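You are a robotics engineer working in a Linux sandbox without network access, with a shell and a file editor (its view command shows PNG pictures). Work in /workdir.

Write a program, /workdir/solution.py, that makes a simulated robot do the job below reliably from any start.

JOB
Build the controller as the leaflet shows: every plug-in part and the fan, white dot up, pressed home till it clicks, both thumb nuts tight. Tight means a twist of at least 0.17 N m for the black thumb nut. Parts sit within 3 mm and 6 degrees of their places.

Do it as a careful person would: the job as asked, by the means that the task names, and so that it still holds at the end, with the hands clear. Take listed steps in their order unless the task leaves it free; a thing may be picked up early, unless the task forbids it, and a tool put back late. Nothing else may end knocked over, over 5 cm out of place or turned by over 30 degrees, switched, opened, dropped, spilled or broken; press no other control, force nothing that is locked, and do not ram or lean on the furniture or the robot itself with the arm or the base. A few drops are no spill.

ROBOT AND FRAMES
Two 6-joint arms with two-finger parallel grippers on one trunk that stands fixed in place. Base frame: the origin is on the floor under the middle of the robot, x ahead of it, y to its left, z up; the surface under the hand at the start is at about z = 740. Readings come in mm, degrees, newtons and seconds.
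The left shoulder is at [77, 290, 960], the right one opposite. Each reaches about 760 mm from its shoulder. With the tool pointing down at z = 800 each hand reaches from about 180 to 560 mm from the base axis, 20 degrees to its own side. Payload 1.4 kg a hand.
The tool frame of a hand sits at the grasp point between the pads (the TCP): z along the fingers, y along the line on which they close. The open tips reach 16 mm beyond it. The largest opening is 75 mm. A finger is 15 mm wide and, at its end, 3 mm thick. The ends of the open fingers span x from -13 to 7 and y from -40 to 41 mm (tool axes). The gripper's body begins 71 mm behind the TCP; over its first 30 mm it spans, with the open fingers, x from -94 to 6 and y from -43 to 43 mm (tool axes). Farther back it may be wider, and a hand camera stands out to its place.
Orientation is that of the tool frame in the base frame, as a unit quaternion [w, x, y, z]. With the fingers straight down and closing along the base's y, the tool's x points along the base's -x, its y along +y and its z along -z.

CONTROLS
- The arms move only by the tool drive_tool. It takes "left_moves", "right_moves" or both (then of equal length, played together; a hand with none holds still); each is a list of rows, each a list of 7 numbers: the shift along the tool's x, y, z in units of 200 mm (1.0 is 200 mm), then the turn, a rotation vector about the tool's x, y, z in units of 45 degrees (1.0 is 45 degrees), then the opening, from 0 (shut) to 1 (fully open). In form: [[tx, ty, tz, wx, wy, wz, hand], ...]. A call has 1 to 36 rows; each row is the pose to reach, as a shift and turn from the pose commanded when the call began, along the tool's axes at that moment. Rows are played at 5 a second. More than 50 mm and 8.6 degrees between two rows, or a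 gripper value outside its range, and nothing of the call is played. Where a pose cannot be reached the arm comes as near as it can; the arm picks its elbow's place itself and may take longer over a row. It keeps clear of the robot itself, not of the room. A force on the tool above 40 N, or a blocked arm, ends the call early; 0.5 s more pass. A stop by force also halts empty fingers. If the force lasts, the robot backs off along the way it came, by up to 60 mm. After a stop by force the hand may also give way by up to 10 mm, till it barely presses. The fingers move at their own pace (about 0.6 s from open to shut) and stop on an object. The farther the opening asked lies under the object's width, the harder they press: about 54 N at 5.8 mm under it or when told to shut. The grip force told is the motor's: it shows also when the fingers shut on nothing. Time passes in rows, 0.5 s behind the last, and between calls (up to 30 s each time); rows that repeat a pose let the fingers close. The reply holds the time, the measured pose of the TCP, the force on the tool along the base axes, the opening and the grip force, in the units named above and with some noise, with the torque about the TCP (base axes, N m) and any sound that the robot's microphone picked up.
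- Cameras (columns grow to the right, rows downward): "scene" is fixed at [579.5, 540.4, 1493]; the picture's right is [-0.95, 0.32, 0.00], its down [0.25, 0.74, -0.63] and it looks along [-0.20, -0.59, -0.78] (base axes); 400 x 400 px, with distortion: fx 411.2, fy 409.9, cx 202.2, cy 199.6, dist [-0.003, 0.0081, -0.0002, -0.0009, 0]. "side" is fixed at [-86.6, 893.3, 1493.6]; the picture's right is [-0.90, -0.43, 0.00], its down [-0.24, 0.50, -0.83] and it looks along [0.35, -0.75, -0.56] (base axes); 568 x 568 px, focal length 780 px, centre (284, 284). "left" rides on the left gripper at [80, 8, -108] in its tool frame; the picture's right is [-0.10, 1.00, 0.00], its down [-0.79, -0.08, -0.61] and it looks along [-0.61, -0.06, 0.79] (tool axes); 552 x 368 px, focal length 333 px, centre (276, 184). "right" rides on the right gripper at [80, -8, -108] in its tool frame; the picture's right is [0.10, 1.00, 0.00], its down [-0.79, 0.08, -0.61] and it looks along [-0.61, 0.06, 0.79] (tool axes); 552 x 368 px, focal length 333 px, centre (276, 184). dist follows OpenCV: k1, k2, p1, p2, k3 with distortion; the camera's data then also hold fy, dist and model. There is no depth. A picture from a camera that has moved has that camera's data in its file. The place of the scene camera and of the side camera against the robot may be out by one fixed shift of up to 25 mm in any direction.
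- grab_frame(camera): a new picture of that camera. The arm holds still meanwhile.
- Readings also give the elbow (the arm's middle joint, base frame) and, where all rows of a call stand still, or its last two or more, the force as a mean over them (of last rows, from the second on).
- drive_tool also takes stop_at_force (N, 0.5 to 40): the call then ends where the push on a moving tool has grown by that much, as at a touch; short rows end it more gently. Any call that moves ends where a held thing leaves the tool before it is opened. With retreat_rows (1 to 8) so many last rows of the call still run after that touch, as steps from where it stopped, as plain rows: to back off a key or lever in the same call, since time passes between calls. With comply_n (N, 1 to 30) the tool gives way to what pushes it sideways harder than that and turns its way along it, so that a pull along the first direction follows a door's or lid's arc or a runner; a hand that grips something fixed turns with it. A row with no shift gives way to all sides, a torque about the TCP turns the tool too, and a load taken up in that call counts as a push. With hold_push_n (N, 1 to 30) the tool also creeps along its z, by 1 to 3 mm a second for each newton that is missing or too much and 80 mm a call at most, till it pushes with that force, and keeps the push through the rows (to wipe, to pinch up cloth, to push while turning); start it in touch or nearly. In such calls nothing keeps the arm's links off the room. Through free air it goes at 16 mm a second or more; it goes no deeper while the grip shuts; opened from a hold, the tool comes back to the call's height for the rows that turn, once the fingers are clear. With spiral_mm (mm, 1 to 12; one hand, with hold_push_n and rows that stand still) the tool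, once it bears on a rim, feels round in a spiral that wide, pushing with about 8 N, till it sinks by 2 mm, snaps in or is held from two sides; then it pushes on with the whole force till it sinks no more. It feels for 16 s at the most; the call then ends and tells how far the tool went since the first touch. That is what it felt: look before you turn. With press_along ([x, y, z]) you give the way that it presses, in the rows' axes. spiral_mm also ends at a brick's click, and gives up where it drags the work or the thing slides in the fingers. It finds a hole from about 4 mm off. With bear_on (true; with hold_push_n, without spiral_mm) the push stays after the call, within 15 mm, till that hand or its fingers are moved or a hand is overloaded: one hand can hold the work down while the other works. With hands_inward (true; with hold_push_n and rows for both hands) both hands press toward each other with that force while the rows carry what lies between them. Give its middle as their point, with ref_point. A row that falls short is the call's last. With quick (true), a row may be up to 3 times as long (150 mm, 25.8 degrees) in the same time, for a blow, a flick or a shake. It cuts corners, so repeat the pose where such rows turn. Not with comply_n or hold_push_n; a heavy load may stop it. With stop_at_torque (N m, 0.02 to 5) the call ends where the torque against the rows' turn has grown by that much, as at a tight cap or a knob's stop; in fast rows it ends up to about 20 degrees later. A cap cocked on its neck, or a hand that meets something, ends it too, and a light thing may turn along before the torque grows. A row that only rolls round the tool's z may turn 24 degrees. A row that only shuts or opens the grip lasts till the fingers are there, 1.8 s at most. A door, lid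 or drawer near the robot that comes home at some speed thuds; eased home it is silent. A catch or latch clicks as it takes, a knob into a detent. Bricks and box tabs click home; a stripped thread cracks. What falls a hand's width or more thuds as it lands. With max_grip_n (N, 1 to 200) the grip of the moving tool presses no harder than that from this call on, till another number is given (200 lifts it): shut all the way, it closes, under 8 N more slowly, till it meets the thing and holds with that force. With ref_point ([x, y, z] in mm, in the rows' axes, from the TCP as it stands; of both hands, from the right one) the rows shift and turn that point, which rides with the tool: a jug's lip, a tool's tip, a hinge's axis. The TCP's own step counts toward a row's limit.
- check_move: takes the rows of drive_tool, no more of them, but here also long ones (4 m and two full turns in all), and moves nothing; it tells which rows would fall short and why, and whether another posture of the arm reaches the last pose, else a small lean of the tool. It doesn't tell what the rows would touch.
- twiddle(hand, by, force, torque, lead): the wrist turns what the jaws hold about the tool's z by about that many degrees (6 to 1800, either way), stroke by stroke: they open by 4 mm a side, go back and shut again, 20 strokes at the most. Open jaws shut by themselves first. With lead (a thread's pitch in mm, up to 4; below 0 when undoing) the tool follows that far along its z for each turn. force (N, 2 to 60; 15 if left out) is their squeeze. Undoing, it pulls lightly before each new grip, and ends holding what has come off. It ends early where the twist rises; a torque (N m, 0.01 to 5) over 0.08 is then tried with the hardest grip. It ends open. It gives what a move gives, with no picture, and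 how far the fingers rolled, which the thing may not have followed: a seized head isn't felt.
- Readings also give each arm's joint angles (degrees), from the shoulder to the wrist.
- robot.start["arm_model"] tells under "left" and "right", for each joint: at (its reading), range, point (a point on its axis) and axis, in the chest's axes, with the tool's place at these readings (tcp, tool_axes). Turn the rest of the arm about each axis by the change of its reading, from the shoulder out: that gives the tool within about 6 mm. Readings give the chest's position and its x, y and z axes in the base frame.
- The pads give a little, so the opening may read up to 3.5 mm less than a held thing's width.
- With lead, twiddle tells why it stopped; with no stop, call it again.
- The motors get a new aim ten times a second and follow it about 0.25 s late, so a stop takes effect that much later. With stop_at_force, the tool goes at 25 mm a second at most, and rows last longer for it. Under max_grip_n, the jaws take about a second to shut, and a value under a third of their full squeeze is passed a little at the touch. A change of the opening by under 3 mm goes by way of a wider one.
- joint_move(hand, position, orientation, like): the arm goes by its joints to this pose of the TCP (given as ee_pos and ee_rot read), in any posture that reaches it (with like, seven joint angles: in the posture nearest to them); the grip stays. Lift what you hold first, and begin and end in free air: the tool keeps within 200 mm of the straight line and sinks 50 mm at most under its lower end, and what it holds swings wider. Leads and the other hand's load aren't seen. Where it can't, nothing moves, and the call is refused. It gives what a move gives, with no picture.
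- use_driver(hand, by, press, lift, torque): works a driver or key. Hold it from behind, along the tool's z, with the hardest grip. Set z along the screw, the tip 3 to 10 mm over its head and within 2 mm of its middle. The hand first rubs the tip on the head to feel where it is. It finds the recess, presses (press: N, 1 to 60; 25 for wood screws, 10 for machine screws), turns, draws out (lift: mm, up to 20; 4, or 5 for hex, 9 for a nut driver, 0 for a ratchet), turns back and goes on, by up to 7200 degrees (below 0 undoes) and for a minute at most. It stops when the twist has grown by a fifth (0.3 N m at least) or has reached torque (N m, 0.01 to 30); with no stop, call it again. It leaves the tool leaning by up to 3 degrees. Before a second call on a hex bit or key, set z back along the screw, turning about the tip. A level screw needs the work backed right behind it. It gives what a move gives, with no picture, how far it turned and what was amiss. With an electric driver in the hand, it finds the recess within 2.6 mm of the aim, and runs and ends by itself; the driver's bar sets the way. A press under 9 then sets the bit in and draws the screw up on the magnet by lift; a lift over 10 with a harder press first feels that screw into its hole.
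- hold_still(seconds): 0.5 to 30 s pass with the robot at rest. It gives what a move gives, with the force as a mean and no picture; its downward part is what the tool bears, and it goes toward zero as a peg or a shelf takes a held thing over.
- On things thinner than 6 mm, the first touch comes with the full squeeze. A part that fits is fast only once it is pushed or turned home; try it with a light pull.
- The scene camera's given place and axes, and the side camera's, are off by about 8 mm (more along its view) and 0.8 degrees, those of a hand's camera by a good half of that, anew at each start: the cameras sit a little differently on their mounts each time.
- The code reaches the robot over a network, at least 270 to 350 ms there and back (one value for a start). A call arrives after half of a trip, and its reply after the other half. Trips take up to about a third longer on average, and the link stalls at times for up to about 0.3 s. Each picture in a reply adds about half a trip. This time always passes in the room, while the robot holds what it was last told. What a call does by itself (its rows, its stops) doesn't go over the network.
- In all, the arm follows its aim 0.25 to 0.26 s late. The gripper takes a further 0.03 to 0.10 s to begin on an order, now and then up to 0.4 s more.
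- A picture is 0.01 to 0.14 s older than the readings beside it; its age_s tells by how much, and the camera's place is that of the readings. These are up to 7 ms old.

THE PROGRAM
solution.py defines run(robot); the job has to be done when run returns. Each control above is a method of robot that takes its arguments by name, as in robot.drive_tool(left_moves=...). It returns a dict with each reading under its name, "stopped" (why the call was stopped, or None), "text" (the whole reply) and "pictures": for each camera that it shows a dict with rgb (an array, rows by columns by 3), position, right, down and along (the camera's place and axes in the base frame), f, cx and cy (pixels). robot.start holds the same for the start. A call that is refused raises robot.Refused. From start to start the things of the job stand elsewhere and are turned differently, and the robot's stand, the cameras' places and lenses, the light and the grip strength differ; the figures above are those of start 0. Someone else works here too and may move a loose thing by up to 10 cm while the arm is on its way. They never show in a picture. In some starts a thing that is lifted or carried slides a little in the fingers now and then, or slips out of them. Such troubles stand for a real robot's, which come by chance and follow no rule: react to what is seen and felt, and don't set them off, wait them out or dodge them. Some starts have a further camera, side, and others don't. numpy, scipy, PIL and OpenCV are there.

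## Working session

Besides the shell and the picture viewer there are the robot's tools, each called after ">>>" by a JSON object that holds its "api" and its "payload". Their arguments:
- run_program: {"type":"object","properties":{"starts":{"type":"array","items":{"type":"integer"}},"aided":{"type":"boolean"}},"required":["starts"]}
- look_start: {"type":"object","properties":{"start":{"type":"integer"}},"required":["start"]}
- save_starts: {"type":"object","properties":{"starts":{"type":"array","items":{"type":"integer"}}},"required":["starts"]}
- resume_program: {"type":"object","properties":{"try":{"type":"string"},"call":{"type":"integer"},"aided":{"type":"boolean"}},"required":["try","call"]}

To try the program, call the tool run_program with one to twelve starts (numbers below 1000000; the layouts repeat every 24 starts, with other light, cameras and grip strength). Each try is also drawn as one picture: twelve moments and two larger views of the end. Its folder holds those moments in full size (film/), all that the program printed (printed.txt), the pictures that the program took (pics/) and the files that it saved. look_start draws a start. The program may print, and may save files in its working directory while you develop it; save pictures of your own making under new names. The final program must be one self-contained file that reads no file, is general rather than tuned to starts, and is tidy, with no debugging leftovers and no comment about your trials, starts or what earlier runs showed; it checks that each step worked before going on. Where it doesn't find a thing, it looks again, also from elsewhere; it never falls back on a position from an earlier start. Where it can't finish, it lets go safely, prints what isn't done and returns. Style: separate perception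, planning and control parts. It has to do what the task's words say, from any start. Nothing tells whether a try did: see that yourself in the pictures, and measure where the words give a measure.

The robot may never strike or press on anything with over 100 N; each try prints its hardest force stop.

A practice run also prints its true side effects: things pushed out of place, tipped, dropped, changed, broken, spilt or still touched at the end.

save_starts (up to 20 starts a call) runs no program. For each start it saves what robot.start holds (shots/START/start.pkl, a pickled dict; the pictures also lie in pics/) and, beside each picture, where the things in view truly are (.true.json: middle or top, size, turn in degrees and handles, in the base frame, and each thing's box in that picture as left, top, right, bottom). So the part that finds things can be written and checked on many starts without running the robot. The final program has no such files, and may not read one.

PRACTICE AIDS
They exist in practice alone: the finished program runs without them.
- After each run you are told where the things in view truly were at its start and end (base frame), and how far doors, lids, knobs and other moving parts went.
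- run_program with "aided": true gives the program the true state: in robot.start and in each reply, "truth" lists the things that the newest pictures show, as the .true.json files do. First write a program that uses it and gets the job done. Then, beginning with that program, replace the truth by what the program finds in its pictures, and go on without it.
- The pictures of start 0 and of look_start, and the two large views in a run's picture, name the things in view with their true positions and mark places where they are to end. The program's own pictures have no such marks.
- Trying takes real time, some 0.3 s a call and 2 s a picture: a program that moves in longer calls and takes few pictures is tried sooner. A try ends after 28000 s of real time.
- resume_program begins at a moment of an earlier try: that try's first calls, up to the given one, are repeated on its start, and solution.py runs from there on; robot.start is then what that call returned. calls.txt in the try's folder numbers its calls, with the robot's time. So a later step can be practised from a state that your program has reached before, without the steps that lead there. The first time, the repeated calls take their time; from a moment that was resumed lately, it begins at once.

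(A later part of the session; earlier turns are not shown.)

```bash
cd /workdir; cat dev/src/50_world.py dev/src/60_planning.py
```

```text
# ======================================================================================================================
# Perception: what is known of the arms and the things
# ======================================================================================================================

class Thing:
    """A thing lies free, rides in a `hand` (at `grip` in the tool frame) or is built onto a `parent` (at `seat`)."""

    def __init__(self, kind, T):
        self.kind, self.shape, self.pose = kind, kind.shape, T
        self.rows = self.hand = self.grip = self.grip_doubt = self.parent = self.seat = None
        self.confirmed = False
        self.failures = []

    @property
    def middle(self):
        return apply(self.pose, self.shape.middle)


class World:
    """One Kalman filter over the errors of both arms and the poses of the things."""

    MEASURING_FLOOR = spread(0.15, 0.15, 0.2, 0.05, 0.05, 0.03)

    def __init__(self):
        self.arms = {hand: ArmModel(hand) for hand in HANDS}
        n = len(ArmModel.SIGMAS)
        self.arm_rows = {hand: np.arange(n) + k * n for k, hand in enumerate(HANDS)}
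        self.cov = np.diag(np.tile(ArmModel.SIGMAS, 2) ** 2)
        self.last_joints = {hand: SQUARE_POSTURE for hand in HANDS}
        self.things, self.fixtures, self.table_points = [], [], np.zeros((0, 2))

    def of_kind(self, name):
        return [thing for thing in self.things if thing.kind.name == name]

    def load_of(self, hand):
        return next((thing for thing in self.things if thing.hand == hand), None)

    def one(self, name):
        return next(iter(self.of_kind(name)), None)

    def obstacles(self, without=()):
        things = [(thing.shape, thing.pose) for thing in self.things if not thing.hand and thing not in without]
        return things + self.fixtures + [(MAT, holders.pose) for holders in self.of_kind('holders')]

    def inside_mat(self, points):
        """How far each point lies inside the mat's edge."""
        local, edge = apply(inv(self.one('holders').pose), points)[..., :2], MAT.solids[0].corners[:, :2]
        return np.minimum(local - edge.min(0), edge.max(0) - local).min(-1)

    def ground(self, x, y):
        return TABLE_TOP + MAT_THICKNESS * (self.inside_mat([x, y, TABLE_TOP]) > 0)

    def put(self, thing, T, doubt):
        """Takes a thing to lie free at T, whatever was known of it."""
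        if thing.rows is None:
            thing.rows = np.arange(6) + len(self.cov)
            self.cov = np.pad(self.cov, (0, 6))
        if thing not in self.things:
            self.things.append(thing)
        thing.pose, thing.hand, thing.parent, thing.confirmed = T, None, None, False
        self.cov[thing.rows] = self.cov[:, thing.rows] = 0
        self.loosen(thing, doubt)
        return thing

    def loosen(self, thing, doubt):
        self.cov[np.ix_(thing.rows, thing.rows)] += doubt

    def attach(self, thing, parent, seat):
        thing.hand, thing.parent, thing.seat, thing.pose = None, parent, seat, parent.pose @ seat

    def correct(self, change):
        for hand, arm in self.arms.items():
            arm.errors += change[self.arm_rows[hand]]
        for thing in self.things:
            thing.pose = thing.pose @ untwist(change[thing.rows])
        for thing in self.things:
            if thing.parent:
                thing.pose = thing.parent.pose @ thing.seat

    def note_move(self, hand, joints):
        """The passing errors of an arm fade as its posture changes, and each joint that moves may take up its play."""
        moved, self.last_joints[hand] = np.abs(joints - self.last_joints[hand]), joints
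        rows, kept = self.arm_rows[hand][ArmModel.PASSING], np.exp(-np.linalg.norm(moved) / 70)
        self.arms[hand].errors[ArmModel.PASSING] *= kept
        self.cov[rows] *= kept
        self.cov[:, rows] *= kept
        self.cov[rows, rows] += (1 - kept ** 2) * ArmModel.SIGMAS[ArmModel.PASSING] ** 2 + (0.02 + 0.05 * np.minimum(moved, 1)) ** 2

    def camera(self, picture):
        arm = self.arms[picture.hand]
        return arm.true_pose(picture.joints) @ arm.eye

    def around(self, picture, camera, thing, T):
        """The other things that overlap this one in the picture."""
        def bearing(shape, P):
            ray = apply(inv(camera) @ P, shape.middle)
            return unit(ray), np.arcsin(min(shape.radius / np.linalg.norm(ray), 1)) / RAD
        ray, size = bearing(thing.shape, T)
        others = [(other, *bearing(other.shape, other.pose)) for other in self.things if other is not thing and not other.hand]
        return [(other.shape, inv(camera) @ other.pose) for other, ray_2, size_2 in others if angle_between(ray, ray_2) < size + size_2]

    def measure(self, picture, thing, extra_doubt=None):
        """Fits a free thing to the picture and, if that works, corrects all that is known. Returns the fit."""
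        arm, camera = self.arms[picture.hand], self.camera(picture)
        J = np.zeros((6, len(self.cov)))
        J[:, thing.rows] = np.eye(6)
        J[:, self.arm_rows[picture.hand]] = -adjoint(inv(thing.pose) @ camera @ inv(arm.eye)) @ arm.jacobian(picture.joints)
        doubt = J @ self.cov @ J.T + (0 if extra_doubt is None else extra_doubt)
        prior = doubt + self.MEASURING_FLOOR
        fit = Fit(picture, thing.shape, inv(camera) @ thing.pose, prior, self.around(picture, camera, thing, thing.pose))
        if fit.good():
            if extra_doubt is not None:
                self.loosen(thing, extra_doubt)
            gain = self.cov @ J.T @ np.linalg.inv(prior)
            self.correct(gain @ fit.twist)
            self.cov -= gain @ (prior - np.linalg.inv(np.linalg.inv(prior) + fit.information)) @ gain.T
            self.cov = (self.cov + self.cov.T) / 2
        return fit

    def measure_load(self, picture, thing, fingers):
        """Fits a held thing, which may have slid in the fingers."""
        to_camera = inv(self.arms[picture.hand].eye)
        for slip in (spread(0.3, 0.1, 0.3, 0.2, 0.7, 0.2, frame=thing.grip), spread(5, 0.5, 5, 2, 12, 2, frame=thing.grip)):
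            prior = thing.grip_doubt + slip
            fit = Fit(picture, thing.shape, to_camera @ thing.grip, prior, [(fingers, to_camera)])
            if fit.good() and fit.surprise < 16:
                break
        if fit.good():
            thing.grip, thing.grip_doubt = inv(to_camera) @ fit.pose, np.linalg.inv(np.linalg.inv(prior) + fit.information)
        return fit

    def observe(self, picture):
        """Takes in a picture. Marks which of the things in view it confirms, and returns their fits."""
        hand, fits = picture.hand, {}
        to_camera, load = inv(self.arms[hand].eye), self.load_of(hand)
        fingers = Shape(finger_solids(picture.opening))
        self.note_move(hand, picture.joints)
        picture.free[int(picture.project(apply(to_camera, [-88, 0, -53]))[1]):] = 0
        if load:
            fits[load] = self.measure_load(picture, load, fingers)
            picture.cover(load.shape, to_camera @ load.grip)
        picture.cover(fingers, to_camera)
        for thing in sorted(self.things, key=lambda t: self.nearness(picture, t), reverse=True):
            if not thing.hand and not thing.parent and self.nearness(picture, thing) > 0:
                fit = self.measure(picture, thing)
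                if fit.seen > 30 and not fit.good() and thing.kind.name != 'holders':
                    fit = self.measure(picture, thing, spread(5, 5, 0.2, 0.2, 0.2, 3 if thing.kind.large else 10, frame=thing.pose))
                fits[thing] = fit
        for thing, fit in fits.items():
            thing.confirmed = fit.good()
        picture.camera = self.camera(picture)
        return fits

    def nearness(self, picture, thing):
        """How large a thing shows in the picture; 0 if too little of it is there to be of use."""
        points = apply(inv(self.camera(picture)) @ thing.pose, thing.shape.points)
        share = np.mean(picture.shows(picture.project(points)) & (points[:, 2] > 40))
        size = thing.shape.radius * picture.f / max(points[:, 2].mean(), 40)
        return share * size if share > (0.25 if thing.kind.large else 0.7) and size > 12 else 0.0


# ======================================================================================================================
# Planning
# ======================================================================================================================

HOVER = 40.0
FINGER_PLAY = 4.0


def clearance(shape, poses, obstacles, enough=15.0):
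    """How far a shape at each of the poses stays from the table and the obstacles, as far as that is under `enough`."""
    least = np.minimum(apply_each(poses, shape.corners)[..., 2].min(1) - TABLE_TOP, enough)
    backward = np.linalg.inv(poses)
    for other, T in obstacles:
        near = shape.distance(apply_each(backward, apply(T, [other.middle])))[:, 0] < other.radius + enough
        near &= least > -5
        if near.any():
            least[near] = np.minimum.reduce([least[near], other.distance(apply_each(inv(T) @ poses[near], shape.corners)).min(1),
                                             shape.distance(apply_each(backward[near] @ T, other.points)).min(1)])
    return least


def raised(tools, height):
    """Tool poses drawn back upward, in the plane of the fingers."""
    closing = tools[..., :3, 1]
    above = tools.copy()
    above[..., :3, 3] += unit(UP - closing * closing[..., 2:]) * height
    return above


class Grasps:
    """The ways to pinch a kind of thing: the tool's `poses` in the thing's frame, the `widths`, and how poor each is."""

    def __init__(self, kind):
        found = []
        for axes, x, y, length, width, bottom, top in kind.holds:
            middle, size = np.array([x, y, (bottom + top) / 2]), np.array([length, width, top - bottom])
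            for axis, sign in itertools.product(axes, (1, -1) if len(kind.symmetries) == 1 else (1,)):
                found += self.round_block(kind.shape, middle, size, sign * np.eye(3)['xy'.index(axis)])
        self.poses, self.widths, self.flaws = (np.array(column) for column in zip(*found))

    @staticmethod
    def round_block(shape, middle, size, closing):
        width, face_size = abs(closing @ size), size * (1 - np.abs(closing))
        cells = (np.arange(24) + 0.5) / 24 - 0.5
        face = middle + np.array([[u, u, v] for u in cells for v in cells]) * face_size
        cell_area = face_size[:2].sum() * face_size[2] / len(face)
        poses, flaws = [], []
        for pitch in range(-180, 180, 5):
            R = np.array([np.cross(closing, -UP), closing, -UP]).T @ ry(pitch)
            x, _, z = (face @ R).T
            for depth, aside in itertools.product((4.5, 7, 10, 14), (0, -3, 3)):
                behind = z.min() + depth - z
                across = x - x[behind > 0].mean() - aside
                padded = (behind > 1) & (across < 5.5) & (across > -3.5 - 0.85 * behind)
                if padded.sum() * cell_area > 7:
                    poses.append(pose(R, R @ [x[behind > 0].mean() + aside, middle @ closing, z.min() + depth - 16]))
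                    lever = np.linalg.norm((face[padded].mean(0) - middle)[:2])
                    flaws.append(3 / np.sqrt(padded.sum() * cell_area / 4) + 0.015 * lever ** 2 + 0.01 * aside ** 2)
        poses, fingers = np.array(poses), hand_shape(width + 0.6)
        free = np.minimum(fingers.distance(apply_each(np.linalg.inv(poses), shape.points)).min(1),
                          shape.distance(apply_each(poses, fingers.corners)).min(1)) > 0.2
        return [(T, width, flaw) for T, flaw, ok in zip(poses, flaws, free) if ok]


grasps_of = functools.lru_cache(None)(Grasps)


class Stop:
    """A pose at which a thing is taken up or set down, with the cost of doing so by each hand with each grasp."""

    def __init__(self, world, thing, T, rise=HOVER):
        self.world, self.thing, self.pose, self.checked = world, thing, T, False
        self.grasps = grasps = grasps_of(thing.kind)
        self.turned = T @ thing.kind.symmetries
        self.tools = self.turned[:, None] @ grasps.poses
        self.costs = np.full((len(HANDS),) + self.tools.shape[:2], np.inf)
        downward, sideways = -self.tools[..., 2, 2], np.abs(self.tools[..., 2, 1])
        usable = (downward > 0.4) & (sideways < 0.75)
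        tools = self.tools[usable]
        for k, hand in enumerate(HANDS):
            arm = world.arms[hand]
            posture = np.maximum(strain(arm.joints_for(tools)), strain(arm.joints_for(raised(tools, rise))))
            self.costs[k][usable] = 1.5 * posture + 2 * (1 - downward[usable])
        self.add_crowding([])

    def add_crowding(self, obstacles):
        for width in np.unique(self.grasps.widths):
            which = np.isfinite(self.costs).any(0) & (self.grasps.widths == width)
            if which.any():
                room = clearance(hand_shape(width, FINGER_PLAY), self.tools[which], obstacles, 8)
                self.costs[:, which] += np.where(room > -2.5, np.exp(-room / 1.5) * (3 if obstacles else 0.01), np.inf)

    def check(self):
        """Adds the cost of coming close to the things around."""
        self.add_crowding(self.world.obstacles([self.thing]))
        self.checked = True
        return self

    def avoid(self, failures):
        """Makes grasps dearer that are like those that have failed here."""
        for hand, tool in failures:
            alike = (self.tools[..., :3, :3] * tool[:3, :3]).sum((-1, -2)) > 1 + 2 * np.cos(20 * RAD)
            self.costs[HANDS.index(hand)] += 1.5 * (alike & (np.linalg.norm(self.tools[..., :3, 3] - tool[:3, 3], axis=-1) < 30))
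        return self

    def best(self):
        return self.costs.min(1)

    def turn(self, k, grasp):
        """The thing's own symmetry under which this hand has this grasp best."""
        return self.thing.kind.symmetries[self.costs[k, :, grasp].argmin()]


class Transfer:
    """One carry: the hand takes the thing at thing.pose @ take @ grasp and brings it to target @ leave @ grasp."""

    def __init__(self, start, end, k, grasp, final):
        self.thing, self.hand, self.final, self.target = start.thing, HANDS[k], final, end.pose
        self.grasp, self.width = start.grasps.poses[grasp], start.grasps.widths[grasp]
        self.take, self.leave = start.turn(k, grasp), end.turn(k, grasp)


def resting(shape, R, x, y, ground):
    """The pose of a shape that is turned by R, with its middle over (x, y) and its lowest corner on the ground."""
    middle = R @ shape.middle
    return pose(R, (x - middle[0], y - middle[1], ground - (shape.corners @ R[2]).min()))


class Planner:
    REGRASP_COST = 3.0

    def __init__(self, world):
        self.world = world

    def transfer(self, thing, goal, rise, upright=False):
        """The first carry on the cheapest way to the goal, which may lead over free spots; None if there is no way."""
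        start = Stop(self.world, thing, thing.pose).avoid(thing.failures).check()
        end = Stop(self.world, thing, goal, rise).avoid(thing.failures).check()
        grasps = start.grasps
        if upright:
            end.costs[..., (grasps.poses[:, 2, 2] > -0.999) | (np.linalg.norm(grasps.poses[:, :2, 3], axis=1) > 1)] = np.inf
        taking, finishing = start.best() + grasps.flaws, end.best() + grasps.flaws
        stops = [] if (taking + finishing).min() < self.REGRASP_COST + 2 else self.way_stations(thing)
        while True:
            costs = np.array([stop.best() for stop in stops]).reshape((-1,) + taking.shape)
            onward = [finishing]
            for _ in range(3 if stops else 0):
                rest = (costs + grasps.flaws + onward[-1]).min((1, 2)) + self.REGRASP_COST
                onward.append((costs + rest[:, None, None]).min(0))
            totals = [(taking + cost).min() for cost in onward]
            if not np.isfinite(min(totals)):
                return None
            way, here = [], taking
            for level in range(int(np.argmin(totals)), -1, -1):
                k, grasp = np.unravel_index((here + onward[level]).argmin(), here.shape)
                if level == 0:
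                    way.append((end, k, grasp))
                else:
                    index = (costs[:, k, grasp] + (costs + grasps.flaws + onward[level - 1]).min((1, 2))).argmin()
                    way.append((stops[index], k, grasp))
                    here = costs[index] + grasps.flaws
            unchecked = {stop for stop, _, _ in way if not stop.checked}
            if not unchecked:
                return Transfer(start, *way[0], final=len(way) == 1)
            for stop in unchecked:
                stop.check()

    def way_stations(self, thing):
        """Ways to set a thing down for a new grip: upright, and on its side if it stands on its head."""
        rests = [np.eye(3)] + ([rx(90), ry(90)] if thing.pose[2, 2] < -0.5 else [])
        yaws = [0] if thing.kind.round else range(0, 360, 30)
        return [Stop(self.world, thing, resting(thing.shape, rz(yaw) @ R, *spot))
                for spot in self.free_spots(thing) for R in rests for yaw in yaws
                if R[2, 2] < 0.5 or yaw < 360 / len(thing.kind.symmetries)]

    def free_spots(self, thing, count=7):
        """Spots (x, y, ground) with room around them, some way apart, between the things that are known to lie on the table."""
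        world, radius = self.world, np.linalg.norm(thing.shape.high[:2])
        known = np.vstack([apply(other.pose, other.shape.corners)[:, :2] for other in world.things] + [world.table_points])
        hull = cv2.convexHull(known.astype(np.float32))
        grid = [p for p in itertools.product(range(220, 560, 10), range(-400, 401, 10)) if cv2.pointPolygonTest(hull, p, True) > 10]
        spots = np.array([(x, y, world.ground(x, y)) for x, y in grid])
        room = np.minimum(np.abs(world.inside_mat(spots)) + 25, 60)
        for shape, T in world.obstacles([thing]):
            points = apply(T, shape.points)
            if points[:, 2].max() > TABLE_TOP + MAT_THICKNESS + 1:
                outline = cv2.convexHull(points[:, :2].astype(np.float32))
                room = np.minimum(room, [-cv2.pointPolygonTest(outline, (x, y), True) for x, y, _ in spots])
        far = np.max([np.linalg.norm(spots[:, :2] - SHOULDER[hand][:2], axis=1) for hand in HANDS], 0)
        merit = np.where(room > radius + 20, room - 0.1 * np.maximum(far - 450, 0), -np.inf)
        chosen = []
        while len(chosen) < count and np.isfinite(merit.max()):
            chosen.append(spots[merit.argmax()])
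            merit[np.linalg.norm(spots - chosen[-1], axis=1) < 70] = -np.inf
        return chosen

    def viewpoint(self, target, distance, hands=HANDS, earlier=(), prefer=None):
        """A hand and tool pose that show the target above the fingertips, from another side than the `earlier` cameras."""
        world, choices = self.world, []
        obstacles = world.obstacles()
        turns = np.array([pose(rz(yaw) @ rx(roll) @ ry(pitch) @ DOWN)
                          for yaw in range(-180, 180, 20) for pitch in range(-50, 31, 10) for roll in (-20, 0, 20)])
        for hand in hands:
            arm = world.arms[hand]
            ray = arm.eye[:3, :3] @ unit([0, -0.27, 1])
            tools = turns.copy()
            tools[:, :3, 3] = target - turns[:, :3, :3] @ (arm.eye[:3, 3] + distance * ray)
            sight = turns[:, :3, :3] @ ray
            cost = strain(arm.joints_for(tools)) + ((np.arccos(-sight[:, 2]) / RAD - 28) / 22) ** 2 + 0.5 * (hand != prefer)
            for camera in earlier:
                cost += 2 * np.exp(-(np.arccos(np.clip(sight @ unit(target - camera[:3, 3]), -1, 1)) / RAD / 28) ** 2)
            some = [k for k in np.argsort(cost)[:40] if np.isfinite(cost[k])]
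            if some:
                room = clearance(hand_shape(FULL_OPENING / 2, FULL_OPENING / 4), tools[some], obstacles, 25)
                line = target - sight[some, None] * np.arange(20, distance, 4)[:, None]
                hidden = np.min([np.full(len(some), 9.0)] + [shape.distance(apply(inv(T), line)).min(1) for shape, T in obstacles], 0) < 5
                choices += [(cost[k] + 1.5 * h + 3 * (r < 24), hand, tools[k]) for k, r, h in zip(some, room, hidden) if r > 12]
        return min(choices, key=lambda choice: choice[0])[1:] if choices else (None, None)

    def route(self, hand, start, end, opening):
        """Postures from start to end, close enough together for the robot, that arch over whatever is in the way."""
        arm, load, obstacles = self.world.arms[hand], self.world.load_of(hand), self.world.obstacles()
        best = None
        for lean, fold in ((0, 0), (4, 0), (8, 0), (13, 0), (19, 4), (26, 10), (34, 20)):
            def posture(share):
                joints = start + share * (end - start)
                arch = np.sin(np.pi * share) ** 0.6 if 0 < share < 1 else 0.0
                joints = joints + arch * np.array([0, -lean, fold, lean - fold, 0, 0])
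                return np.clip(joints, np.minimum(JOINT_LOW, np.minimum(start, end)), np.maximum(JOINT_HIGH, np.maximum(start, end)))
            fine = np.array([posture(share) for share in np.linspace(0, 1, 61)])
            tools = np.array([arm.true_pose(joints) for joints in fine])
            room = clearance(hand_shape(round(opening), 3), tools, obstacles, 25)
            if load:
                room = np.minimum(room, clearance(load.shape, tools @ load.grip, obstacles, 25))
            from_start, to_end = (np.linalg.norm(tools[:, :3, 3] - tools[k, :3, 3], axis=1) for k in (0, -1))
            wanted = np.minimum(22, np.minimum(room[0] - 2 + 0.2 * from_start, room[-1] - 2 + 0.2 * to_end))
            lack = (wanted - room).max()
            if best is None or lack < best[0]:
                best = lack, fine, tools
            if lack <= 0:
                break
        _, fine, tools = best
        steps = [twist(inv(a) @ b) for a, b in zip(tools, tools[1:])]
        progress = np.cumsum([0] + [max(np.linalg.norm(s[:3]) / 38, np.linalg.norm(s[3:]) / 7.5, 1e-6) for s in steps])
        marks = np.linspace(0, progress[-1], int(progress[-1]) + 2)[1:]
        return np.array([np.interp(marks, progress, column) for column in fine.T]).T
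```

```bash
cd /workdir; cat dev/src/70_control.py dev/aid.py dev/tj.py dev/t6.py dev/build.py dev/lib.py dev/pr.sh dev/sheet.py; ls runs
```

```text
# ======================================================================================================================
# Control
# ======================================================================================================================

class Link:
    """Passes calls to the robot and keeps its latest readings."""

    def __init__(self, robot):
        self.robot, self.reply = robot, robot.start

    def call(self, name, **arguments):
        self.reply = getattr(self.robot, name)(**arguments)
        return self.reply


class Hand:
    """Moves one hand to true poses, by way of its arm's model. `aim` is the pose that the robot was last told."""

    def __init__(self, link, world, name):
        self.link, self.world, self.name, self.arm = link, world, name, world.arms[name]
        self.opening, self.aim = FULL_OPENING, self.reading
        self.reported_mount = camera_mount(name)

    @property
    def reading(self):
        return pose(from_quaternion(self.link.reply[self.name + '_ee_rot']), self.link.reply[self.name + '_ee_pos'])

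    @property
    def joints(self):
        return joints_for(self.name, self.reading)

    @property
    def pose(self):
        return self.arm.true_pose(self.joints)

    @property
    def width(self):
        return float(self.link.reply[self.name + '_grip_width'])

    def reading_at(self, T):
        """What the robot reads when the tool is truly at T."""
        joints = self.arm.joints_for(T)
        return tool_pose(self.name, joints) if joints.any() else self.reading @ inv(self.pose) @ T

    def play(self, aims, **options):
        """Drives through poses as the robot reads them; True if nothing stopped it."""
        for first in range(0, len(aims), 36):
            some, backward = aims[first:first + 36], inv(self.aim)
            rows = [[*(twist(backward @ T) / ([200] * 3 + [45] * 3)).tolist(), self.opening / FULL_OPENING] for T in some]
            reply = self.link.call('drive_tool', **{self.name + '_moves': rows}, **options)
            on_track = not reply['stopped'] and 'hold_push_n' not in options and 'out of reach' not in reply['text']
            self.aim = some[-1] if on_track else self.reading
            if reply['stopped']:
                return False
        return True

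    def set_opening(self, opening, **options):
        self.opening = float(np.clip(opening, 0, FULL_OPENING))
        self.play([self.aim], **options)

    def line(self, T, step=25.0, start=None, **options):
        """Moves straight to T. Given the `start` that it was last sent to, it keeps the present trim of its aim."""
        trim = np.eye(4) if start is None else inv(self.reading_at(start)) @ self.aim
        start = self.arm.true_pose(joints_for(self.name, self.aim)) if start is None else start
        way = twist(inv(start) @ T)
        count = int(max(np.linalg.norm(way[:3]) / step, np.linalg.norm(way[3:]) / 6)) + 1
        return self.play([self.reading_at(blend(start, T, k / count)) @ trim for k in range(1, count + 1)], **options)

    def miss(self, T):
        """How far the tool is from T, in mm; a degree counts as 1.5 mm."""
        return np.linalg.norm(twist(inv(self.pose) @ T) * [1, 1, 1, 1.5, 1.5, 1.5])

    def settle(self, T, tolerance=0.8):
        """Trims the aim till the soft arm has truly come to T."""
        for _ in range(3):
            if not tolerance < self.miss(T) < 12 or not self.play([self.aim @ untwist(0.75 * twist(inv(self.reading) @ self.reading_at(T)))]):
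                break
        return self.miss(T)

    def follow(self, postures):
        return self.play([tool_pose(self.name, joints) for joints in postures])

    def relax(self):
        """In free air, a reading far from the aim means that the robot has been told another pose than was thought."""
        lag = twist(inv(self.aim) @ self.reading)
        if np.linalg.norm(lag[:3]) > 4 or np.linalg.norm(lag[3:]) > 1:
            self.aim = self.reading

    def picture(self, data=None):
        picture = Picture(data or self.link.robot.grab_frame(camera=self.name)['pictures'][self.name])
        picture.hand, picture.opening = self.name, self.width
        picture.joints = joints_for(self.name, picture.camera @ inv(self.reported_mount))
        return picture

    def push(self, force, moves=(np.eye(4),) * 5, **options):
        """Creeps downward till the tool pushes with that force, while it makes small moves (given in the room's frame)."""
        here = self.pose
        backward = inv(self.reading_at(here))
        along = unit((backward @ self.reading_at(shift(z=-5) @ here))[:3, 3])
        self.play([self.aim @ backward @ self.reading_at(move @ here) for move in moves], hold_push_n=force, press_along=along.tolist(), **options)
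        return self.link.reply


import pickle, time
np.set_printoptions(precision=2, suppress=True, linewidth=170)
NAMES={'fan bridge':'bridge','main board':'board','controller base':'base','thumb nut':'nut','black fan':'fan','terminal':'terminal','processor':'processor','driver':'driver','fuse':'fuse','spacer':'spacer','relay':'relay'}
def kind_of(x): return next((v for n,v in NAMES.items() if n in x['name']),None)
def truth_world(W,T):
    for x in T:
        k=KINDS[kind_of(x)];P=flat(0,0,0,x['yaw']);P[:3,3]=np.array(x['centre'])-P[:3,:3]@k.shape.middle
        P[2,3]={'board':758.6,'base':755.8,'bridge':760}.get(k.name,740 if x['foot_top_z'][0]<744 else 749)
        W.put(Thing(k,P),P,spread(1,1,.2,.2,.2,.7))
    if W.one('board'):
        b=W.one('board').pose;P=flat(b[0,3]-40,b[1,3]+237,749,-90);W.put(Thing(KINDS['holders'],P),P,spread(2,2,.01,.01,.01,1))
def brief(r,h):
    t=[l for l in r['text'].splitlines() if not any(l.startswith(k) for k in('left_','right_','chest','clock','truth'))]
    return f"t{r['clock']:.0f} pos{np.array(r[h+'_ee_pos'])} F{np.array(r[h+'_wrist_force'])} T{np.array(r[h+'_ft_torque'])} w{r[h+'_grip_width']} g{r[h+'_finger_force']} {r['stopped']} | "+' '.join(t)[:400]
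class Job:
    def __init__(s,robot):
        s.world=World();s.link=Link(robot);s.planner=Planner(s.world);s.hands={h:Hand(s.link,s.world,h) for h in HANDS};s.truth=None
        for h,hand in s.hands.items():
            hand.reported_mount=camera_mount(h)
            hand.arm.eye,sup=locate_camera(Picture(robot.start['pictures'][h]),h,hand.width);print(h,'eye',twist(inv(camera_mount(h))@hand.arm.eye),sup)
    def look(s,hand,tag=''):
        r=s.link.robot.grab_frame(camera=hand.name);p=hand.picture(r['pictures'][hand.name]);s.truth=r.get('truth')
        d=twist(inv(hand.reading)@tool_pose(hand.name,p.joints))
        fits=s.world.observe(p)
        print(' look',tag,hand.name,d[:3],' '.join(f'{t.kind.name[:4]}:{f.support:.2f}/{f.surprise:.0f}' for t,f in fits.items()))
        return fits
    def true(s,name,near):
        c=[x for x in s.truth or [] if kind_of(x)==name]
        return min(c,key=lambda x:np.linalg.norm(np.array(x['centre'])-near)) if c else None
    def go(s,hand,T,opening=None):
        if opening is not None: hand.opening=opening
        hand.relax();q=hand.arm.joints_for(T);ok=hand.follow(s.planner.route(hand.name,joints_for(hand.name,hand.aim),q,max(hand.opening,hand.width)))
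        hand.relax()
        if not ok or hand.miss(T)>6: print('GO',hand.miss(T),brief(s.link.reply,hand.name))
    def park(s,hand):
        T=pose(rz(SIDE[hand.name]*50)@DOWN,[230,SIDE[hand.name]*480,960])
        if hand.miss(T)>60: s.go(hand,T)
    def use(s,name):
        s.park(s.hands[HANDS[1-HANDS.index(name)]]);return s.hands[name]
    def survey(s):
        for h in HANDS:
            hand=s.use(h)
            for x,y,z,pitch,yaw in((260,330,960,5,0),(420,300,980,-12,10),(400,110,980,-12,-15),(260,110,960,5,-15)):
                s.go(hand,pose(rz(yaw*SIDE[h])@ry(pitch)@DOWN,[x,y*SIDE[h],z]),0);s.look(hand,'survey')
            print(hand.arm.errors)
    def pick(s,tr):
        hand=s.use(tr.hand);th=tr.thing;s.world.put(th,th.pose@tr.take,spread(2,2,.3,.2,.2,3 if not th.kind.round else .01));tool=lambda:th.pose@tr.grasp
        s.go(hand,raised(tool(),HOVER),tr.width+2*FINGER_PLAY);s.look(hand,'pre')
        x=s.true(th.kind.name,th.middle)
        if x: print('  belief-truth',th.middle-x['centre'],wrap(yaw_of(th.pose)-x['yaw'],180))
        hand.line(raised(tool(),14));hand.settle(raised(tool(),14),1)
        hand.line(tool(),8,raised(tool(),14));print('  down',twist(inv(tool())@hand.pose),brief(s.link.reply,tr.hand));hand.settle(tool(),.8)
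        at=hand.pose;hand.set_opening(0);print('  shut',tr.width,twist(inv(at)@hand.pose),brief(s.link.reply,tr.hand))
        g=inv(at)@th.pose;n=inv(tr.grasp);mid=apply(g,th.shape.middle);mid[1]=apply(n,th.shape.middle)[1]
        g[:3,:3]=turn_onto(g[:3,:3]@n[1,:3],[0,1,0])@g[:3,:3];g[:3,3]=mid-g[:3,:3]@th.shape.middle
        th.hand,th.grip,th.grip_doubt=tr.hand,g,spread(1,.4,.7,.8,1,.8,frame=g)
        hand.line(raised(hand.pose,HOVER));print('  up',brief(s.link.reply,tr.hand))
        return hand
    def hover(s,hand,th,goal,height,sym):
        tool=lambda h:shift(0,0,h)@goal()@sym@inv(th.grip)
        s.go(hand,tool(height+15));hand.line(tool(height));hand.settle(tool(height),1.5)
        for k in range(3):
            g=th.grip;s.look(hand,'hover');print('  grip change',twist(th.grip@inv(g)),'miss',twist(inv(hand.pose)@tool(height)))
            P=hand.pose@th.grip;x=s.true(th.kind.name,P[:3,3])
            if x: print('  belief-truth',apply(P,th.shape.middle)-x['centre'],wrap(yaw_of(P)-x['yaw'],180),x['tilt'],[(n,s.world.one(n).middle-s.true(n,0)['centre']) for n in('base','board') if s.true(n,0) and s.world.one(n) is not th])
            m=hand.miss(tool(height));hand.settle(tool(height),.6)
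            if m<1.2: break
        return tool
    def report(s,tag,hand,th,goal):
        print('  '+tag,twist(inv(goal)@hand.pose@th.grip),brief(s.link.reply,hand.name))
    def release(s,hand,tr,up=HOVER):
        hand.set_opening(tr.width+2*FINGER_PLAY);hand.line(raised(hand.pose,up));print('  lag',twist(inv(hand.aim)@hand.reading))
def run(robot):
    s=Job(robot);W=s.world;truth_world(W,robot.start['truth']);s.survey()
    base,board=W.one('base'),W.one('board');seat=shift(0,0,10.8)
    tr=s.planner.transfer(board,base.pose@seat,68);hand=s.pick(tr)
    tool=s.hover(hand,board,lambda:base.pose@seat,66,tr.leave)
    def sink(hand,th,goal,force=3,amp=1.6,yaw=.9,free=42):
        for k in range(8):
            P=hand.pose@th.grip;t=np.arange(1,15)+14*k;c=P[:3,3]
            fade=np.minimum(1,(14-np.arange(1,15))/2)
            moves=[shift(*f*amp*np.array([np.sin(u*1.1),np.sin(u*.73)]))@about(rz(f*yaw*np.sin(u*.45)),c) for u,f in zip(t,fade)]
            hand.push(force,moves);s.report('wiggle',hand,th,goal)
            h=(hand.pose@th.grip)[2,3]-goal[2,3]
            if h<free: break
        if h>3:
            hand.line(shift(0,0,-h+1)@hand.pose,5,stop_at_force=14);s.report('slide',hand,th,goal)
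        hand.push(4);s.report('push',hand,th,goal)
    for off in((1.5,0,0),(0,0,.7),(0,1,-.7),(0,0,0)):
        print('-- off',off);G=base.pose@seat;D=G@flat(off[0],off[1],0,off[2])@inv(G)
        hand.line(D@tool(66));hand.settle(D@tool(66),.6);s.report('at',hand,board,G)
        ok=sink(hand,board,G)
        if off!=(0,0,0):
            hand.line(shift(0,0,70-((hand.pose@board.grip)[2,3]-G[2,3]))@hand.pose,8);s.report('up',hand,board,G);s.look(hand,'up');print(s.true('base',0),s.true('board',0))
    s.release(hand,tr);W.put(board,base.pose@seat,spread(1,1,.3,.2,.2,.5));s.look(hand,'after');print(twist(inv(base.pose@seat)@board.pose),s.true('board',0))
    left={n:W.of_kind(n) for n in KINDS}
    def mount(n,place,rise,height,up=False):
        th=left[n].pop();goal=lambda:base.pose@place;tr=s.planner.transfer(th,goal(),rise,up);print('==',n,tr.hand,tr.final)
        hand=s.pick(tr);tool=s.hover(hand,th,goal,height,tr.leave);return th,goal()@tr.leave,hand,tr
    def leave(th,G,hand,tr,up=HOVER):
        s.release(hand,tr,up);W.put(th,G,spread(1,1,2,1,1,2));s.look(hand,'after');print('  seated',twist(inv(G)@th.pose),s.true(th.kind.name,th.middle));W.attach(th,base,inv(base.pose)@th.pose)
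    for x,y in POSTS:
        th,G,hand,tr=mount('spacer',shift(x,y,10.8),68,65);sink(hand,th,G,yaw=0);leave(th,G,hand,tr)
    th,G,hand,tr=mount('bridge',shift(0,6,57.8),25,21);sink(hand,th,G,free=1);leave(th,G,hand,tr)
    for k,(x,y) in enumerate(POSTS):
        th,G,hand,tr=mount('nut',shift(x,y,57.8),25,18,True)
        hand.push(5,spiral_mm=2) if k else hand.push(4,[np.eye(4)]*10)
        s.report('on',hand,th,G)
        for j in range(8):
            r=s.link.call('twiddle',hand=hand.name,by=360 if j==0 else 1080,force=15,torque=0.3,lead=1.0);hand.aim=hand.reading;s.report('twiddle',hand,th,G)
            hand.opening=hand.width
            if r['stopped']: break
        leave(th,G,hand,tr)
    th,G,hand,tr=mount('fan',shift(0,6,57.8),25,10);hand.push(25,spiral_mm=3);s.report('spiral',hand,th,G);leave(th,G,hand,tr)
import sys,glob
s=''.join(open(f).read() for f in sorted(glob.glob('/workdir/dev/src/*.py')))
for t in sys.argv[1:]: s+='\n\n'+open('/workdir/dev/'+t).read()
open('/workdir/solution.py','w').write(s.rstrip()+'\n')
compile(s,'solution','exec');print(len(s.splitlines()),'lines')
import glob,sys,pickle,time
for _f in sorted(glob.glob('/workdir/dev/src/*.py')): exec(compile(open(_f).read(),_f,'exec'))
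from sheet import sheet
from scipy.optimize import least_squares
np.set_printoptions(precision=2,suppress=True,linewidth=170)
def camT(p):
    R=np.array([p['right'],p['down'],p['along']]).T;u,_,v=np.linalg.svd(R)
    return pose(u@v,p['position'])
def zoom(pic,outs,Xs,s=3,pad=12,bb=None,gamma=.7,size=None):
    ats=[o.locate(X)[1] for o,X in zip(outs,Xs)]
    if bb is None:
        al=np.vstack(ats);lo=np.maximum(al.min(0)-pad,0).astype(int);hi=np.minimum(al.max(0)+pad,[551,367]).astype(int)
    else: lo,hi=np.array(bb[:2]).astype(int).clip(0),np.array(bb[2:]).astype(int)
    im=(255*(pic.rgb[lo[1]:hi[1],lo[0]:hi[0]].clip(0,255)/255)**gamma).astype(np.uint8)
    if size: s=min(size[0]/im.shape[1],size[1]/im.shape[0])
    im=cv2.resize(im,None,fx=s,fy=s,interpolation=cv2.INTER_CUBIC)
    for o,X,at in zip(outs,Xs,ats):
        e=np.abs(o.misfit(X)[0]) if hasattr(o,'found') else np.zeros(len(at));t=o.trust if hasattr(o,'found') else np.ones(len(at))
        for p,ee,tt in zip(at,e,t):
            cv2.circle(im,tuple(int(v) for v in ((p-lo+.5)*s-.5)*16),16,(255,255,0) if ee<.6 and tt>.1 else (255,0,0),-1,cv2.LINE_AA,4)
    return im
#!/bin/bash
sed -E "s/(left|right) joints allow a turn about the tool's z of: \[[^]]*\]//g; s/stops so far: [0-9]+, the hardest at [0-9]+ N//; s/; the commanded pose is now the measured one//g; s/'(name|size)': [^,]*(, [0-9.]+, [0-9.]+\])?, //g; s/(stopped in row.*)(\|.*)stopped in row.*/\1\2/; s/stopped in row [0-9]+ \([a-z]+ hand\): //g; s/it sank and bears again, or is held from two sides/SANK/; s/the (left|right) tool went since the first touch/went/; s/\| +$//; s/ +/ /g" /workdir/runs/$1/printed.txt
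import sys,pickle,cv2,numpy as np
def sheet(ims,cols=3,out='/workdir/pics/m.png',labels=None):
    h=max(i.shape[0] for i in ims);w=max(i.shape[1] for i in ims);n=len(ims);r=(n+cols-1)//cols
    W=np.zeros((r*h,cols*w,3),np.uint8)
    for k,i in enumerate(ims):
        y,x=(k//cols)*h,(k%cols)*w;W[y:y+i.shape[0],x:x+i.shape[1]]=i
        if labels is not None: cv2.putText(W,str(labels[k]),(x+3,y+14),0,0.5,(255,255,0),1,cv2.LINE_AA)
    cv2.imwrite(out,W[...,::-1])
if __name__=='__main__':
    L=pickle.load(open(sys.argv[1]+'/log.pkl','rb'));ids=[int(a) for a in sys.argv[3:]]
    s=float(sys.argv[2])
    sheet([cv2.resize(L[i]['pic']['rgb'],None,fx=s,fy=s,interpolation=cv2.INTER_CUBIC) for i in ids],max(1,int(1700/552/s)),labels=[f"{i} {L[i]['tag']}" for i in ids])
002_start1
004_start0
005_start0
006_start13
006_start3
007_start18
008_start3
009_start0
010_start0
011_start0
```

```bash
cd /workdir; ls runs/011_start0 runs/011_start0/film; dev/pr.sh 011_start0 | cut -c1-330 | grep -n -A32 '== nut' | head -90
```

```text
runs/011_start0:
calls.txt
film
film.png
pics
printed.txt
solution.py

runs/011_start0/film:
00_0s.png
01_24s.png
02_57s.png
03_84s.png
04_109s.png
05_138s.png
06_203s.png
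07_255s.png
08_320s.png
09_402s.png
10_667s.png
11_761s.png
151:== nut right True
152- look pre right [0.28 1.1 0.27] nut:0.66/0
153- belief-truth [ 0.18 -0.49 -0.03] -74.9997435523581
154- down [-0.12 0.09 -0.65 -0.01 0.04 0.19] t406 pos[ 585.7 -367.6 774.7] F[1.3 1.2 1.3] T[-0.02 0.01 -0.02] w32.7 g0.1 None 
155- shut 24.5 [ 0.17 1.21 -0.3 -0.09 -0.07 0. ] t408 pos[ 586.9 -367.8 775. ] F[-1.7 0.8 0.1] T[-0.01 -0.01 -0.02] w22.6 g54.3 None 
156- up t409 pos[ 589.2 -366.6 818.4] F[-1.5 -0.3 -0.3] T[0. 0.01 0.02] w22.6 g53.7 None 
157- look hover right [-0.51 0.06 0.34] nut:0.56/3 base:1.00/0 boar:0.85/1
158- grip change [-1.48 -0.17 -0.75 -0.2 0.07 0. ] miss [ 0.89 0.6 0.62 0. -0.19 -0.41]
159- belief-truth [-0.69 0.63 0.34] -71.38872826369368 1 [('base', array([-0.05, -0.28, -0.04])), ('board', array([ 0.41, -0.33, 0. ]))]
160- look hover right [-0.43 0.07 0.27] nut:0.65/0 boar:0.86/5 base:0.94/1
161- grip change [ 0.13 -0.03 -0.16 -0.12 -0.11 0.02] miss [ 0.32 0.51 -1.49 0.05 0.24 0.12]
162- belief-truth [-0.92 1.03 1.23] -70.86569200190951 1 [('base', array([-0.05, -0.28, -0.05])), ('board', array([ 0.41, -0.33, 0.01]))]
163- look hover right [-0.46 0.22 0.42] nut:0.63/0 boar:0.85/3 base:0.99/0
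164- grip change [ 0.08 -0.03 -0.08 -0.08 -0.12 0.01] miss [ 0.18 -0.13 -0.25 0.23 0.23 -0.13]
165- belief-truth [-1.54 0.63 0.46] -71.10904685375047 1 [('base', array([-0.05, -0.27, -0.05])), ('board', array([ 0.41, -0.34, 0.02]))]
166- on [-0.46 -0.58 7.27 -0.1 0.26 -0.27] t429 pos[ 415.9 -161.6 844.5] F[-0.9 0.2 5.4] T[ 0.01 -0.18 0.01] w22.3 g54.3 None 
167- twiddle [ 1.15 -1.11 10.7 0.61 0.35 0.48] t456 pos[ 416.5 -163.4 848. ] F[ 0.4 0. -0.8] T[ 0.02 -0.03 0. ] w35.8 g0.1 None | fingers rolled: 360.0 strokes: 3
168- twiddle [ 0.21 0.21 11.91 0.1 0.24 42.13] t519 pos[ 415.4 -162.4 847.9] F[-2.4 -0.4 0.5] T[ 0. 0.01 -0.02] w35.8 g0.0 None | fingers rolled: 291.0 strokes: 6
169- twiddle [ -0.18 -1.59 9.89 0.93 0.96 -49.02] t595 pos[ 417. -163. 848.3] F[-1.4 0.8 -0.7] T[ 0.01 -0.01 0. ] w37.6 g0.1 None | fingers rolled: 611.0 strokes: 6
170- twiddle [ -2.77 2.59 11.93 0.65 -0.05 151.38] t633 pos[ 415.7 -160.8 846.5] F[0.5 0.5 1.6] T[ 0. 0. -0.01] w0.7 g0.0 the grip shut on nothing | fingers rolled: 160.0 strokes: 2 stopped: the grip shut on nothing
171- lag [ 0.35 0.56 2.49 -0.16 -0.02 -0.06]
172- look after right [ 0.13 -0.73 0.31] base:0.99/1 boar:0.80/3 hold:0.94/1 nut:0.69/1 rela:0.83/0 driv:0.81/0
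173- seated [-0.78 0.13 1.02 -0.03 0.01 0.01] {'centre': [417.0, -165.0, 824.0], 'yaw': -140.0, 'tilt': 0, 'foot_top_z': [817.0, 831.0]}
174:== nut right True
175- look pre right [-0.24 -0.49 1.47] fan:0.79/2 nut:0.68/1
176- belief-truth [ 1. -0.72 -0.14] 60.00564085537127
177- down [-0.15 0.37 -1.48 -0.04 -0. 0.06] t659 pos[ 575.8 -262.3 773.2] F[-0.5 -0.2 0.4] T[ 0.03 0.01 -0.01] w32.7 g0.1 None 
178- shut 24.5 [-0.69 -0.16 0.5 0.09 0.08 -0. ] t661 pos[ 575.2 -262.9 770.8] F[-1.9 -0.6 0.3] T[-0.01 0.02 -0.01] w22.9 g53.9 None 
179- up t663 pos[ 576.4 -261.3 808.5] F[ 2.9 -0.3 0. ] T[0.02 0. 0.01] w22.9 g54.3 None 
180- look hover right [-0.61 0.21 0.25] nut:0.54/1 base:0.99/1 boar:0.93/7 hold:0.96/2 fan:0.56/0 term:0.83/3
181- grip change [-0.83 0.05 -0.36 -0.04 -0.11 0.01] miss [ 0.92 0.67 -2.3 -0.29 0.17 0.01]
182- belief-truth [ 1.24 -0.6 -2.19] 59.011681892998354 0 [('base', array([-0.08, -0.33, 0. ])), ('board', array([ 0.37, -0.39, 0.04]))]
183- look hover right [-0.17 -0.22 0.58] nut:0.54/0 base:0.99/0 boar:0.91/5 hold:0.96/4 fan:0.55/0 term:0.85/1
184- grip change [-0.08 -0.02 0.06 -0.1 -0.16 0.01] miss [ 1.46 0.39 -1.7 0.12 0.45 0.16]
185- belief-truth [ 0.97 -0.78 -1.59] 59.1504259549111 0 [('base', array([-0.09, -0.36, 0.02])), ('board', array([ 0.35, -0.38, 0.05]))]
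186- look hover right [-0.02 -0.09 0.66] nut:0.55/0 base:0.96/1 boar:0.93/8 hold:0.96/1 fan:0.65/1 term:0.85/2
187- grip change [ 0.02 -0.03 0.06 -0.11 -0.21 -0.01] miss [ 0.57 0.47 1.39 0.16 0.29 -0.06]
188- belief-truth [ 1.26 -1.2 -2.5 ] 58.919138062267336 0 [('base', array([-0.09, -0.38, 0.03])), ('board', array([ 0.34, -0.37, 0.07]))]
189- on [ 0.45 -0.56 10.51 1.03 1.2 -0.97] t697 pos[414.8 22. 850. ] F[2.6 0.9 7.3] T[-0.06 0.02 0.01] w23.0 g54.0 None | went: [0.0, -0.1, 0.0]
190- twiddle [ -4.37 -0.28 10.89 -0.08 0. 179.68] t717 pos[410.7 24. 846.8] F[ 1. 1.1 -0.3] T[0.01 0.02 0.01] w0.0 g29.4 the grip shut on nothing | fingers rolled: 0.0 strokes: 0 stopped: the grip shut on nothing
191- lag [ 0.26 -0.64 0.51 0.1 -0.05 -0. ]
192- look after right [ 0.58 -0.18 0.41] base:0.99/0 hold:0.96/1 boar:0.80/2 nut:0.28/3 driv:0.92/0 rela:0.78/1 term:0.83/0 term:0.83/0
193- seated [0. 0. 0. 0. 0. 0.] {'centre': [373.0, 53.0, 761.0], 'yaw': -150.0, 'tilt': 90, 'foot_top_z': [744.0, 777.0]}
194-== fan right True
195- look pre right [ 0.43 -0.96 0.11] boar:0.55/0 base:0.61/6 fan:0.81/3 hold:0.96/1
196- belief-truth [ 0.88 0.03 -0.28] 0.3950837413425461
197- down [-1.03 0.15 -0.06 0.19 -0.12 0.07] t730 pos[ 447.8 -271.3 773.3] F[-0.7 0.5 0.1] T[ 0. 0.02 -0.03] w48.0 g0.1 None 
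198- shut 40.0 [ 0.1 0.19 -0.02 -0.03 0.1 0.11] t735 pos[ 446.5 -271.4 772.9] F[ 0.5 -0.2 0. ] T[ 0. 0.01 -0.02] w39.0 g53.9 None 
199- up t736 pos[ 447. -270.7 810.1] F[ 0.2 0.6 -1.4] T[-0.01 -0.04 -0.04] w39.0 g53.8 None 
200- look hover right [-0.2 -0.58 0.72] fan:0.74/1 boar:0.76/1 base:0.00/0 hold:0.94/1 driv:0.83/0
201- grip change [-0.79 0.05 0.25 0.22 -0.57 -0.04] miss [ 0.71 1.14 -0.97 0.02 0.41 0.11]
202- belief-truth [ 0.98 0.42 -0.94] 0.08327815334928346 0 [('base', array([-0.1 , -0.39, 0.01])), ('board', array([ 0.33, -0.34, 0.12]))]
203- look hover right [-0.31 -0.54 0.63] fan:0.74/0 boar:0.77/2 base:0.00/0 hold:0.92/1 driv:0.83/0
204- grip change [-0.06 0.01 0.11 0.1 -0.1 0.02] miss [ 1.38 0.41 -0.6 -0.23 0.04 -0.18]
205- belief-truth [ 0.51 1.07 -1.54] -0.2235124669139168 1 [('base', array([-0.1 , -0.39, 0.01])), ('board', array([ 0.33, -0.34, 0.12]))]
206- look hover right [ 0.01 -0.26 0.55] fan:0.76/0 boar:0.74/3 base:0.00/0 hold:0.93/2 driv:0.84/0
```

View /workdir/start0/pics/000_scene.png

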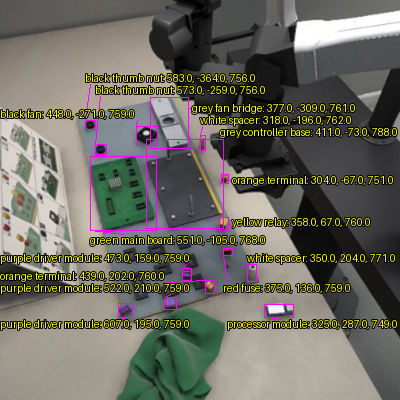

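```bash
cd /workdir; awk 'NR<=3' runs/011_start0/calls.txt | cut -c1-200; grep -n -E ' (39[0-9]|40[0-9])\.' runs/011_start0/calls.txt | cut -c1-140; dev/pr.sh 011_start0 | cut -c1-250 | sed -n '1,16p;135,150p'
```

```text
1 3.8 s drive_tool
2 5.9 s drive_tool
3 6.3 s grab_frame
198:198 390.2 s grab_frame
199:199 401.5 s drive_tool
200:200 401.9 s grab_frame
201:201 403.4 s drive_tool
202:202 404.4 s drive_tool
203:203 405.8 s drive_tool
204:204 407.5 s drive_tool
205:205 408.8 s drive_tool
left eye [-1.6 -3.18 4.67 -0.19 0.03 0.04] 0.8740178148482876
right eye [ 1.14 -0.49 2.39 -0.14 0.03 0.13] 0.9089775643263123
 look survey left [ 0.41 -0.49 -0.51] hold:0.94/2 boar:0.92/2 proc:0.87/1 spac:0.65/1 rela:0.69/0 driv:0.78/0 fuse:0.70/0 term:0.90/0
 look survey left [ 0.04 -0.46 -0.59] hold:0.96/3 driv:0.93/0 driv:0.76/0 driv:0.84/0
 look survey left [-0.05 -0.92 -0.13] base:0.91/3 boar:0.93/3 hold:0.97/2 driv:0.90/0 driv:0.92/0 driv:0.91/0 nut:0.79/0
 look survey left [ 0.15 -0.21 -0.57] base:0.90/1 brid:0.78/3 hold:0.96/2 proc:0.76/2 spac:0.61/1 fan:0.89/0 spac:0.41/0 driv:0.73/0 term:0.81/0 driv:0.87/0 term:0.92/0 fuse:0.71/0 driv:0.95/0
[ 0.28 0.16 -0.08 -1.2 1.01 1.79 0.16 0.11 0. -0.13 0.12 0.04 -3.79 0.53 -1.21 0.09 -0.65 -0.01 0.38 0.14 -0.12 0.05 -0.18 -0.05]
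 look survey right [ 0.68 -0.43 0.98] base:0.77/2 boar:0.88/0 brid:0.90/0 spac:0.51/0 term:0.84/2
 look survey right [-0.5 -0.36 0.8 ] boar:0.93/4 nut:0.64/0 nut:0.67/0 fan:0.86/0
 look survey right [-0.11 -0.14 0.62] boar:0.94/7 hold:0.96/3 base:0.89/1 nut:0.68/0 fuse:0.80/2 driv:0.91/0 term:0.87/0 driv:0.84/0
 look survey right [ 0.16 -0.48 0.71] brid:0.90/4 base:0.91/1 boar:0.93/1 hold:0.94/1 fan:0.85/1 spac:0.64/0 spac:0.35/0 term:0.84/0 nut:0.73/0 rela:0.95/0 driv:0.87/0
[ 0.54 0.8 -0.42 1.62 2.22 -0.5 -0.04 0.02 -0.05 0.08 0.26 -0.12 3.89 2.01 -0.75 0.16 -0.39 0.02 -1.59 -0.04 -0.63 0.19 0.11 -0.01]
 look pre right [-0.34 -0.67 0.69] boar:0.91/1
 belief-truth [ 0.12 -0.22 -0.07] 0.01289754767408624
 down [-2.34 0.38 -2.55 -0.03 -0.24 -0.13] t42 pos[ 556.9 -112.6 787.7] F[-0.6 -0.1 0.5] T[ 0.02 -0.03 -0.01] w34.0 g0.2 None 
 shut 26.0 [-0.79 -0.18 0.43 -0.23 0.01 0.05] t44 pos[ 556.7 -113.5 784.8] F[-2.1 -0.7 -0.5] T[0.09 0.03 0.04] w25.4 g53.4 None 
 belief-truth [-0.23 0.05 0.69] -0.058482938563486186
 down [-0.03 -0.17 -4.4 0.22 0.12 -0.14] t360 pos[ 377.3 -309.9 775.2] F[0.4 0. 9.8] T[ 0.01 -0.03 0.01] w54.1 g0.2 None 
 shut 46.5 [ 0.51 0.29 -0.18 0. -0.12 0. ] t365 pos[ 374.6 -309.8 772.8] F[ 0.5 0.1 27. ] T[ 0. -0.23 0.03] w45.6 g53.6 None 
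 up t366 pos[ 374.6 -310.8 809.8] F[ 0.4 0.4 -1.1] T[-0.01 0.04 0.02] w45.6 g53.7 None 
 look hover right [-0.63 -0.25 0.42] brid:0.71/1 boar:0.78/4 hold:0.94/0 nut:0.76/1 driv:0.83/0
 grip change [ 1.56 -0.05 2.71 -0.15 2.91 0. ] miss [ 0.13 2.98 -3.39 -0.08 -3.13 -0.3 ]
 belief-truth [0.32 0.59 1.01] -0.2953946983910214 1 [('base', array([-0.07, -0.35, -0.03])), ('board', array([ 0.37, -0.37, -0.06]))]
 look hover right [-0.16 -0.18 0.79] brid:0.70/0 boar:0.73/1 hold:0.94/1 nut:0.80/0 driv:0.80/0
 grip change [ 0. -0. -0.02 -0.01 0.02 -0.01] miss [-0.15 -0.05 -0.3 0.03 0.1 -0.14]
 belief-truth [-0. -0.33 1.11] -0.11992480120238724 2 [('base', array([-0.07, -0.35, -0.03])), ('board', array([ 0.37, -0.36, -0.04]))]
 wiggle [-0.12 -0.26 5.15 -0.1 0.31 -0.02] t382 pos[414.3 -68.1 836.8] F[-2.5 -0.8 0.1] T[-0.03 0.02 -0.04] w45.6 g53.6 None 
 wiggle [-0.09 0.27 0.82 -0.33 0.08 -0.02] t385 pos[413.7 -68.1 832.5] F[0.6 0.4 4.8] T[-0.03 0. 0.04] w45.6 g53.7 None 
 push [-0.19 0.18 0.92 -0.34 0.08 -0.14] t387 pos[413.8 -68.2 832.6] F[-0.7 -0.8 5.1] T[-0.02 0.02 0.05] w45.6 g54.1 None 
 lag [-0.11 -0.58 4.19 0.12 0.23 0. ]
 look after right [-0.37 -0.16 0.77] brid:0.87/1 boar:0.78/1 base:0.82/1 hold:0.95/1 nut:0.79/0 driv:0.80/0
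 seated [-0.57 0.64 0.69 -0.18 -0.01 0.08] {'centre': [417.0, -74.0, 816.0], 'yaw': -90.0, 'tilt': 0, 'foot_top_z': [811.0, 820.0]}
```

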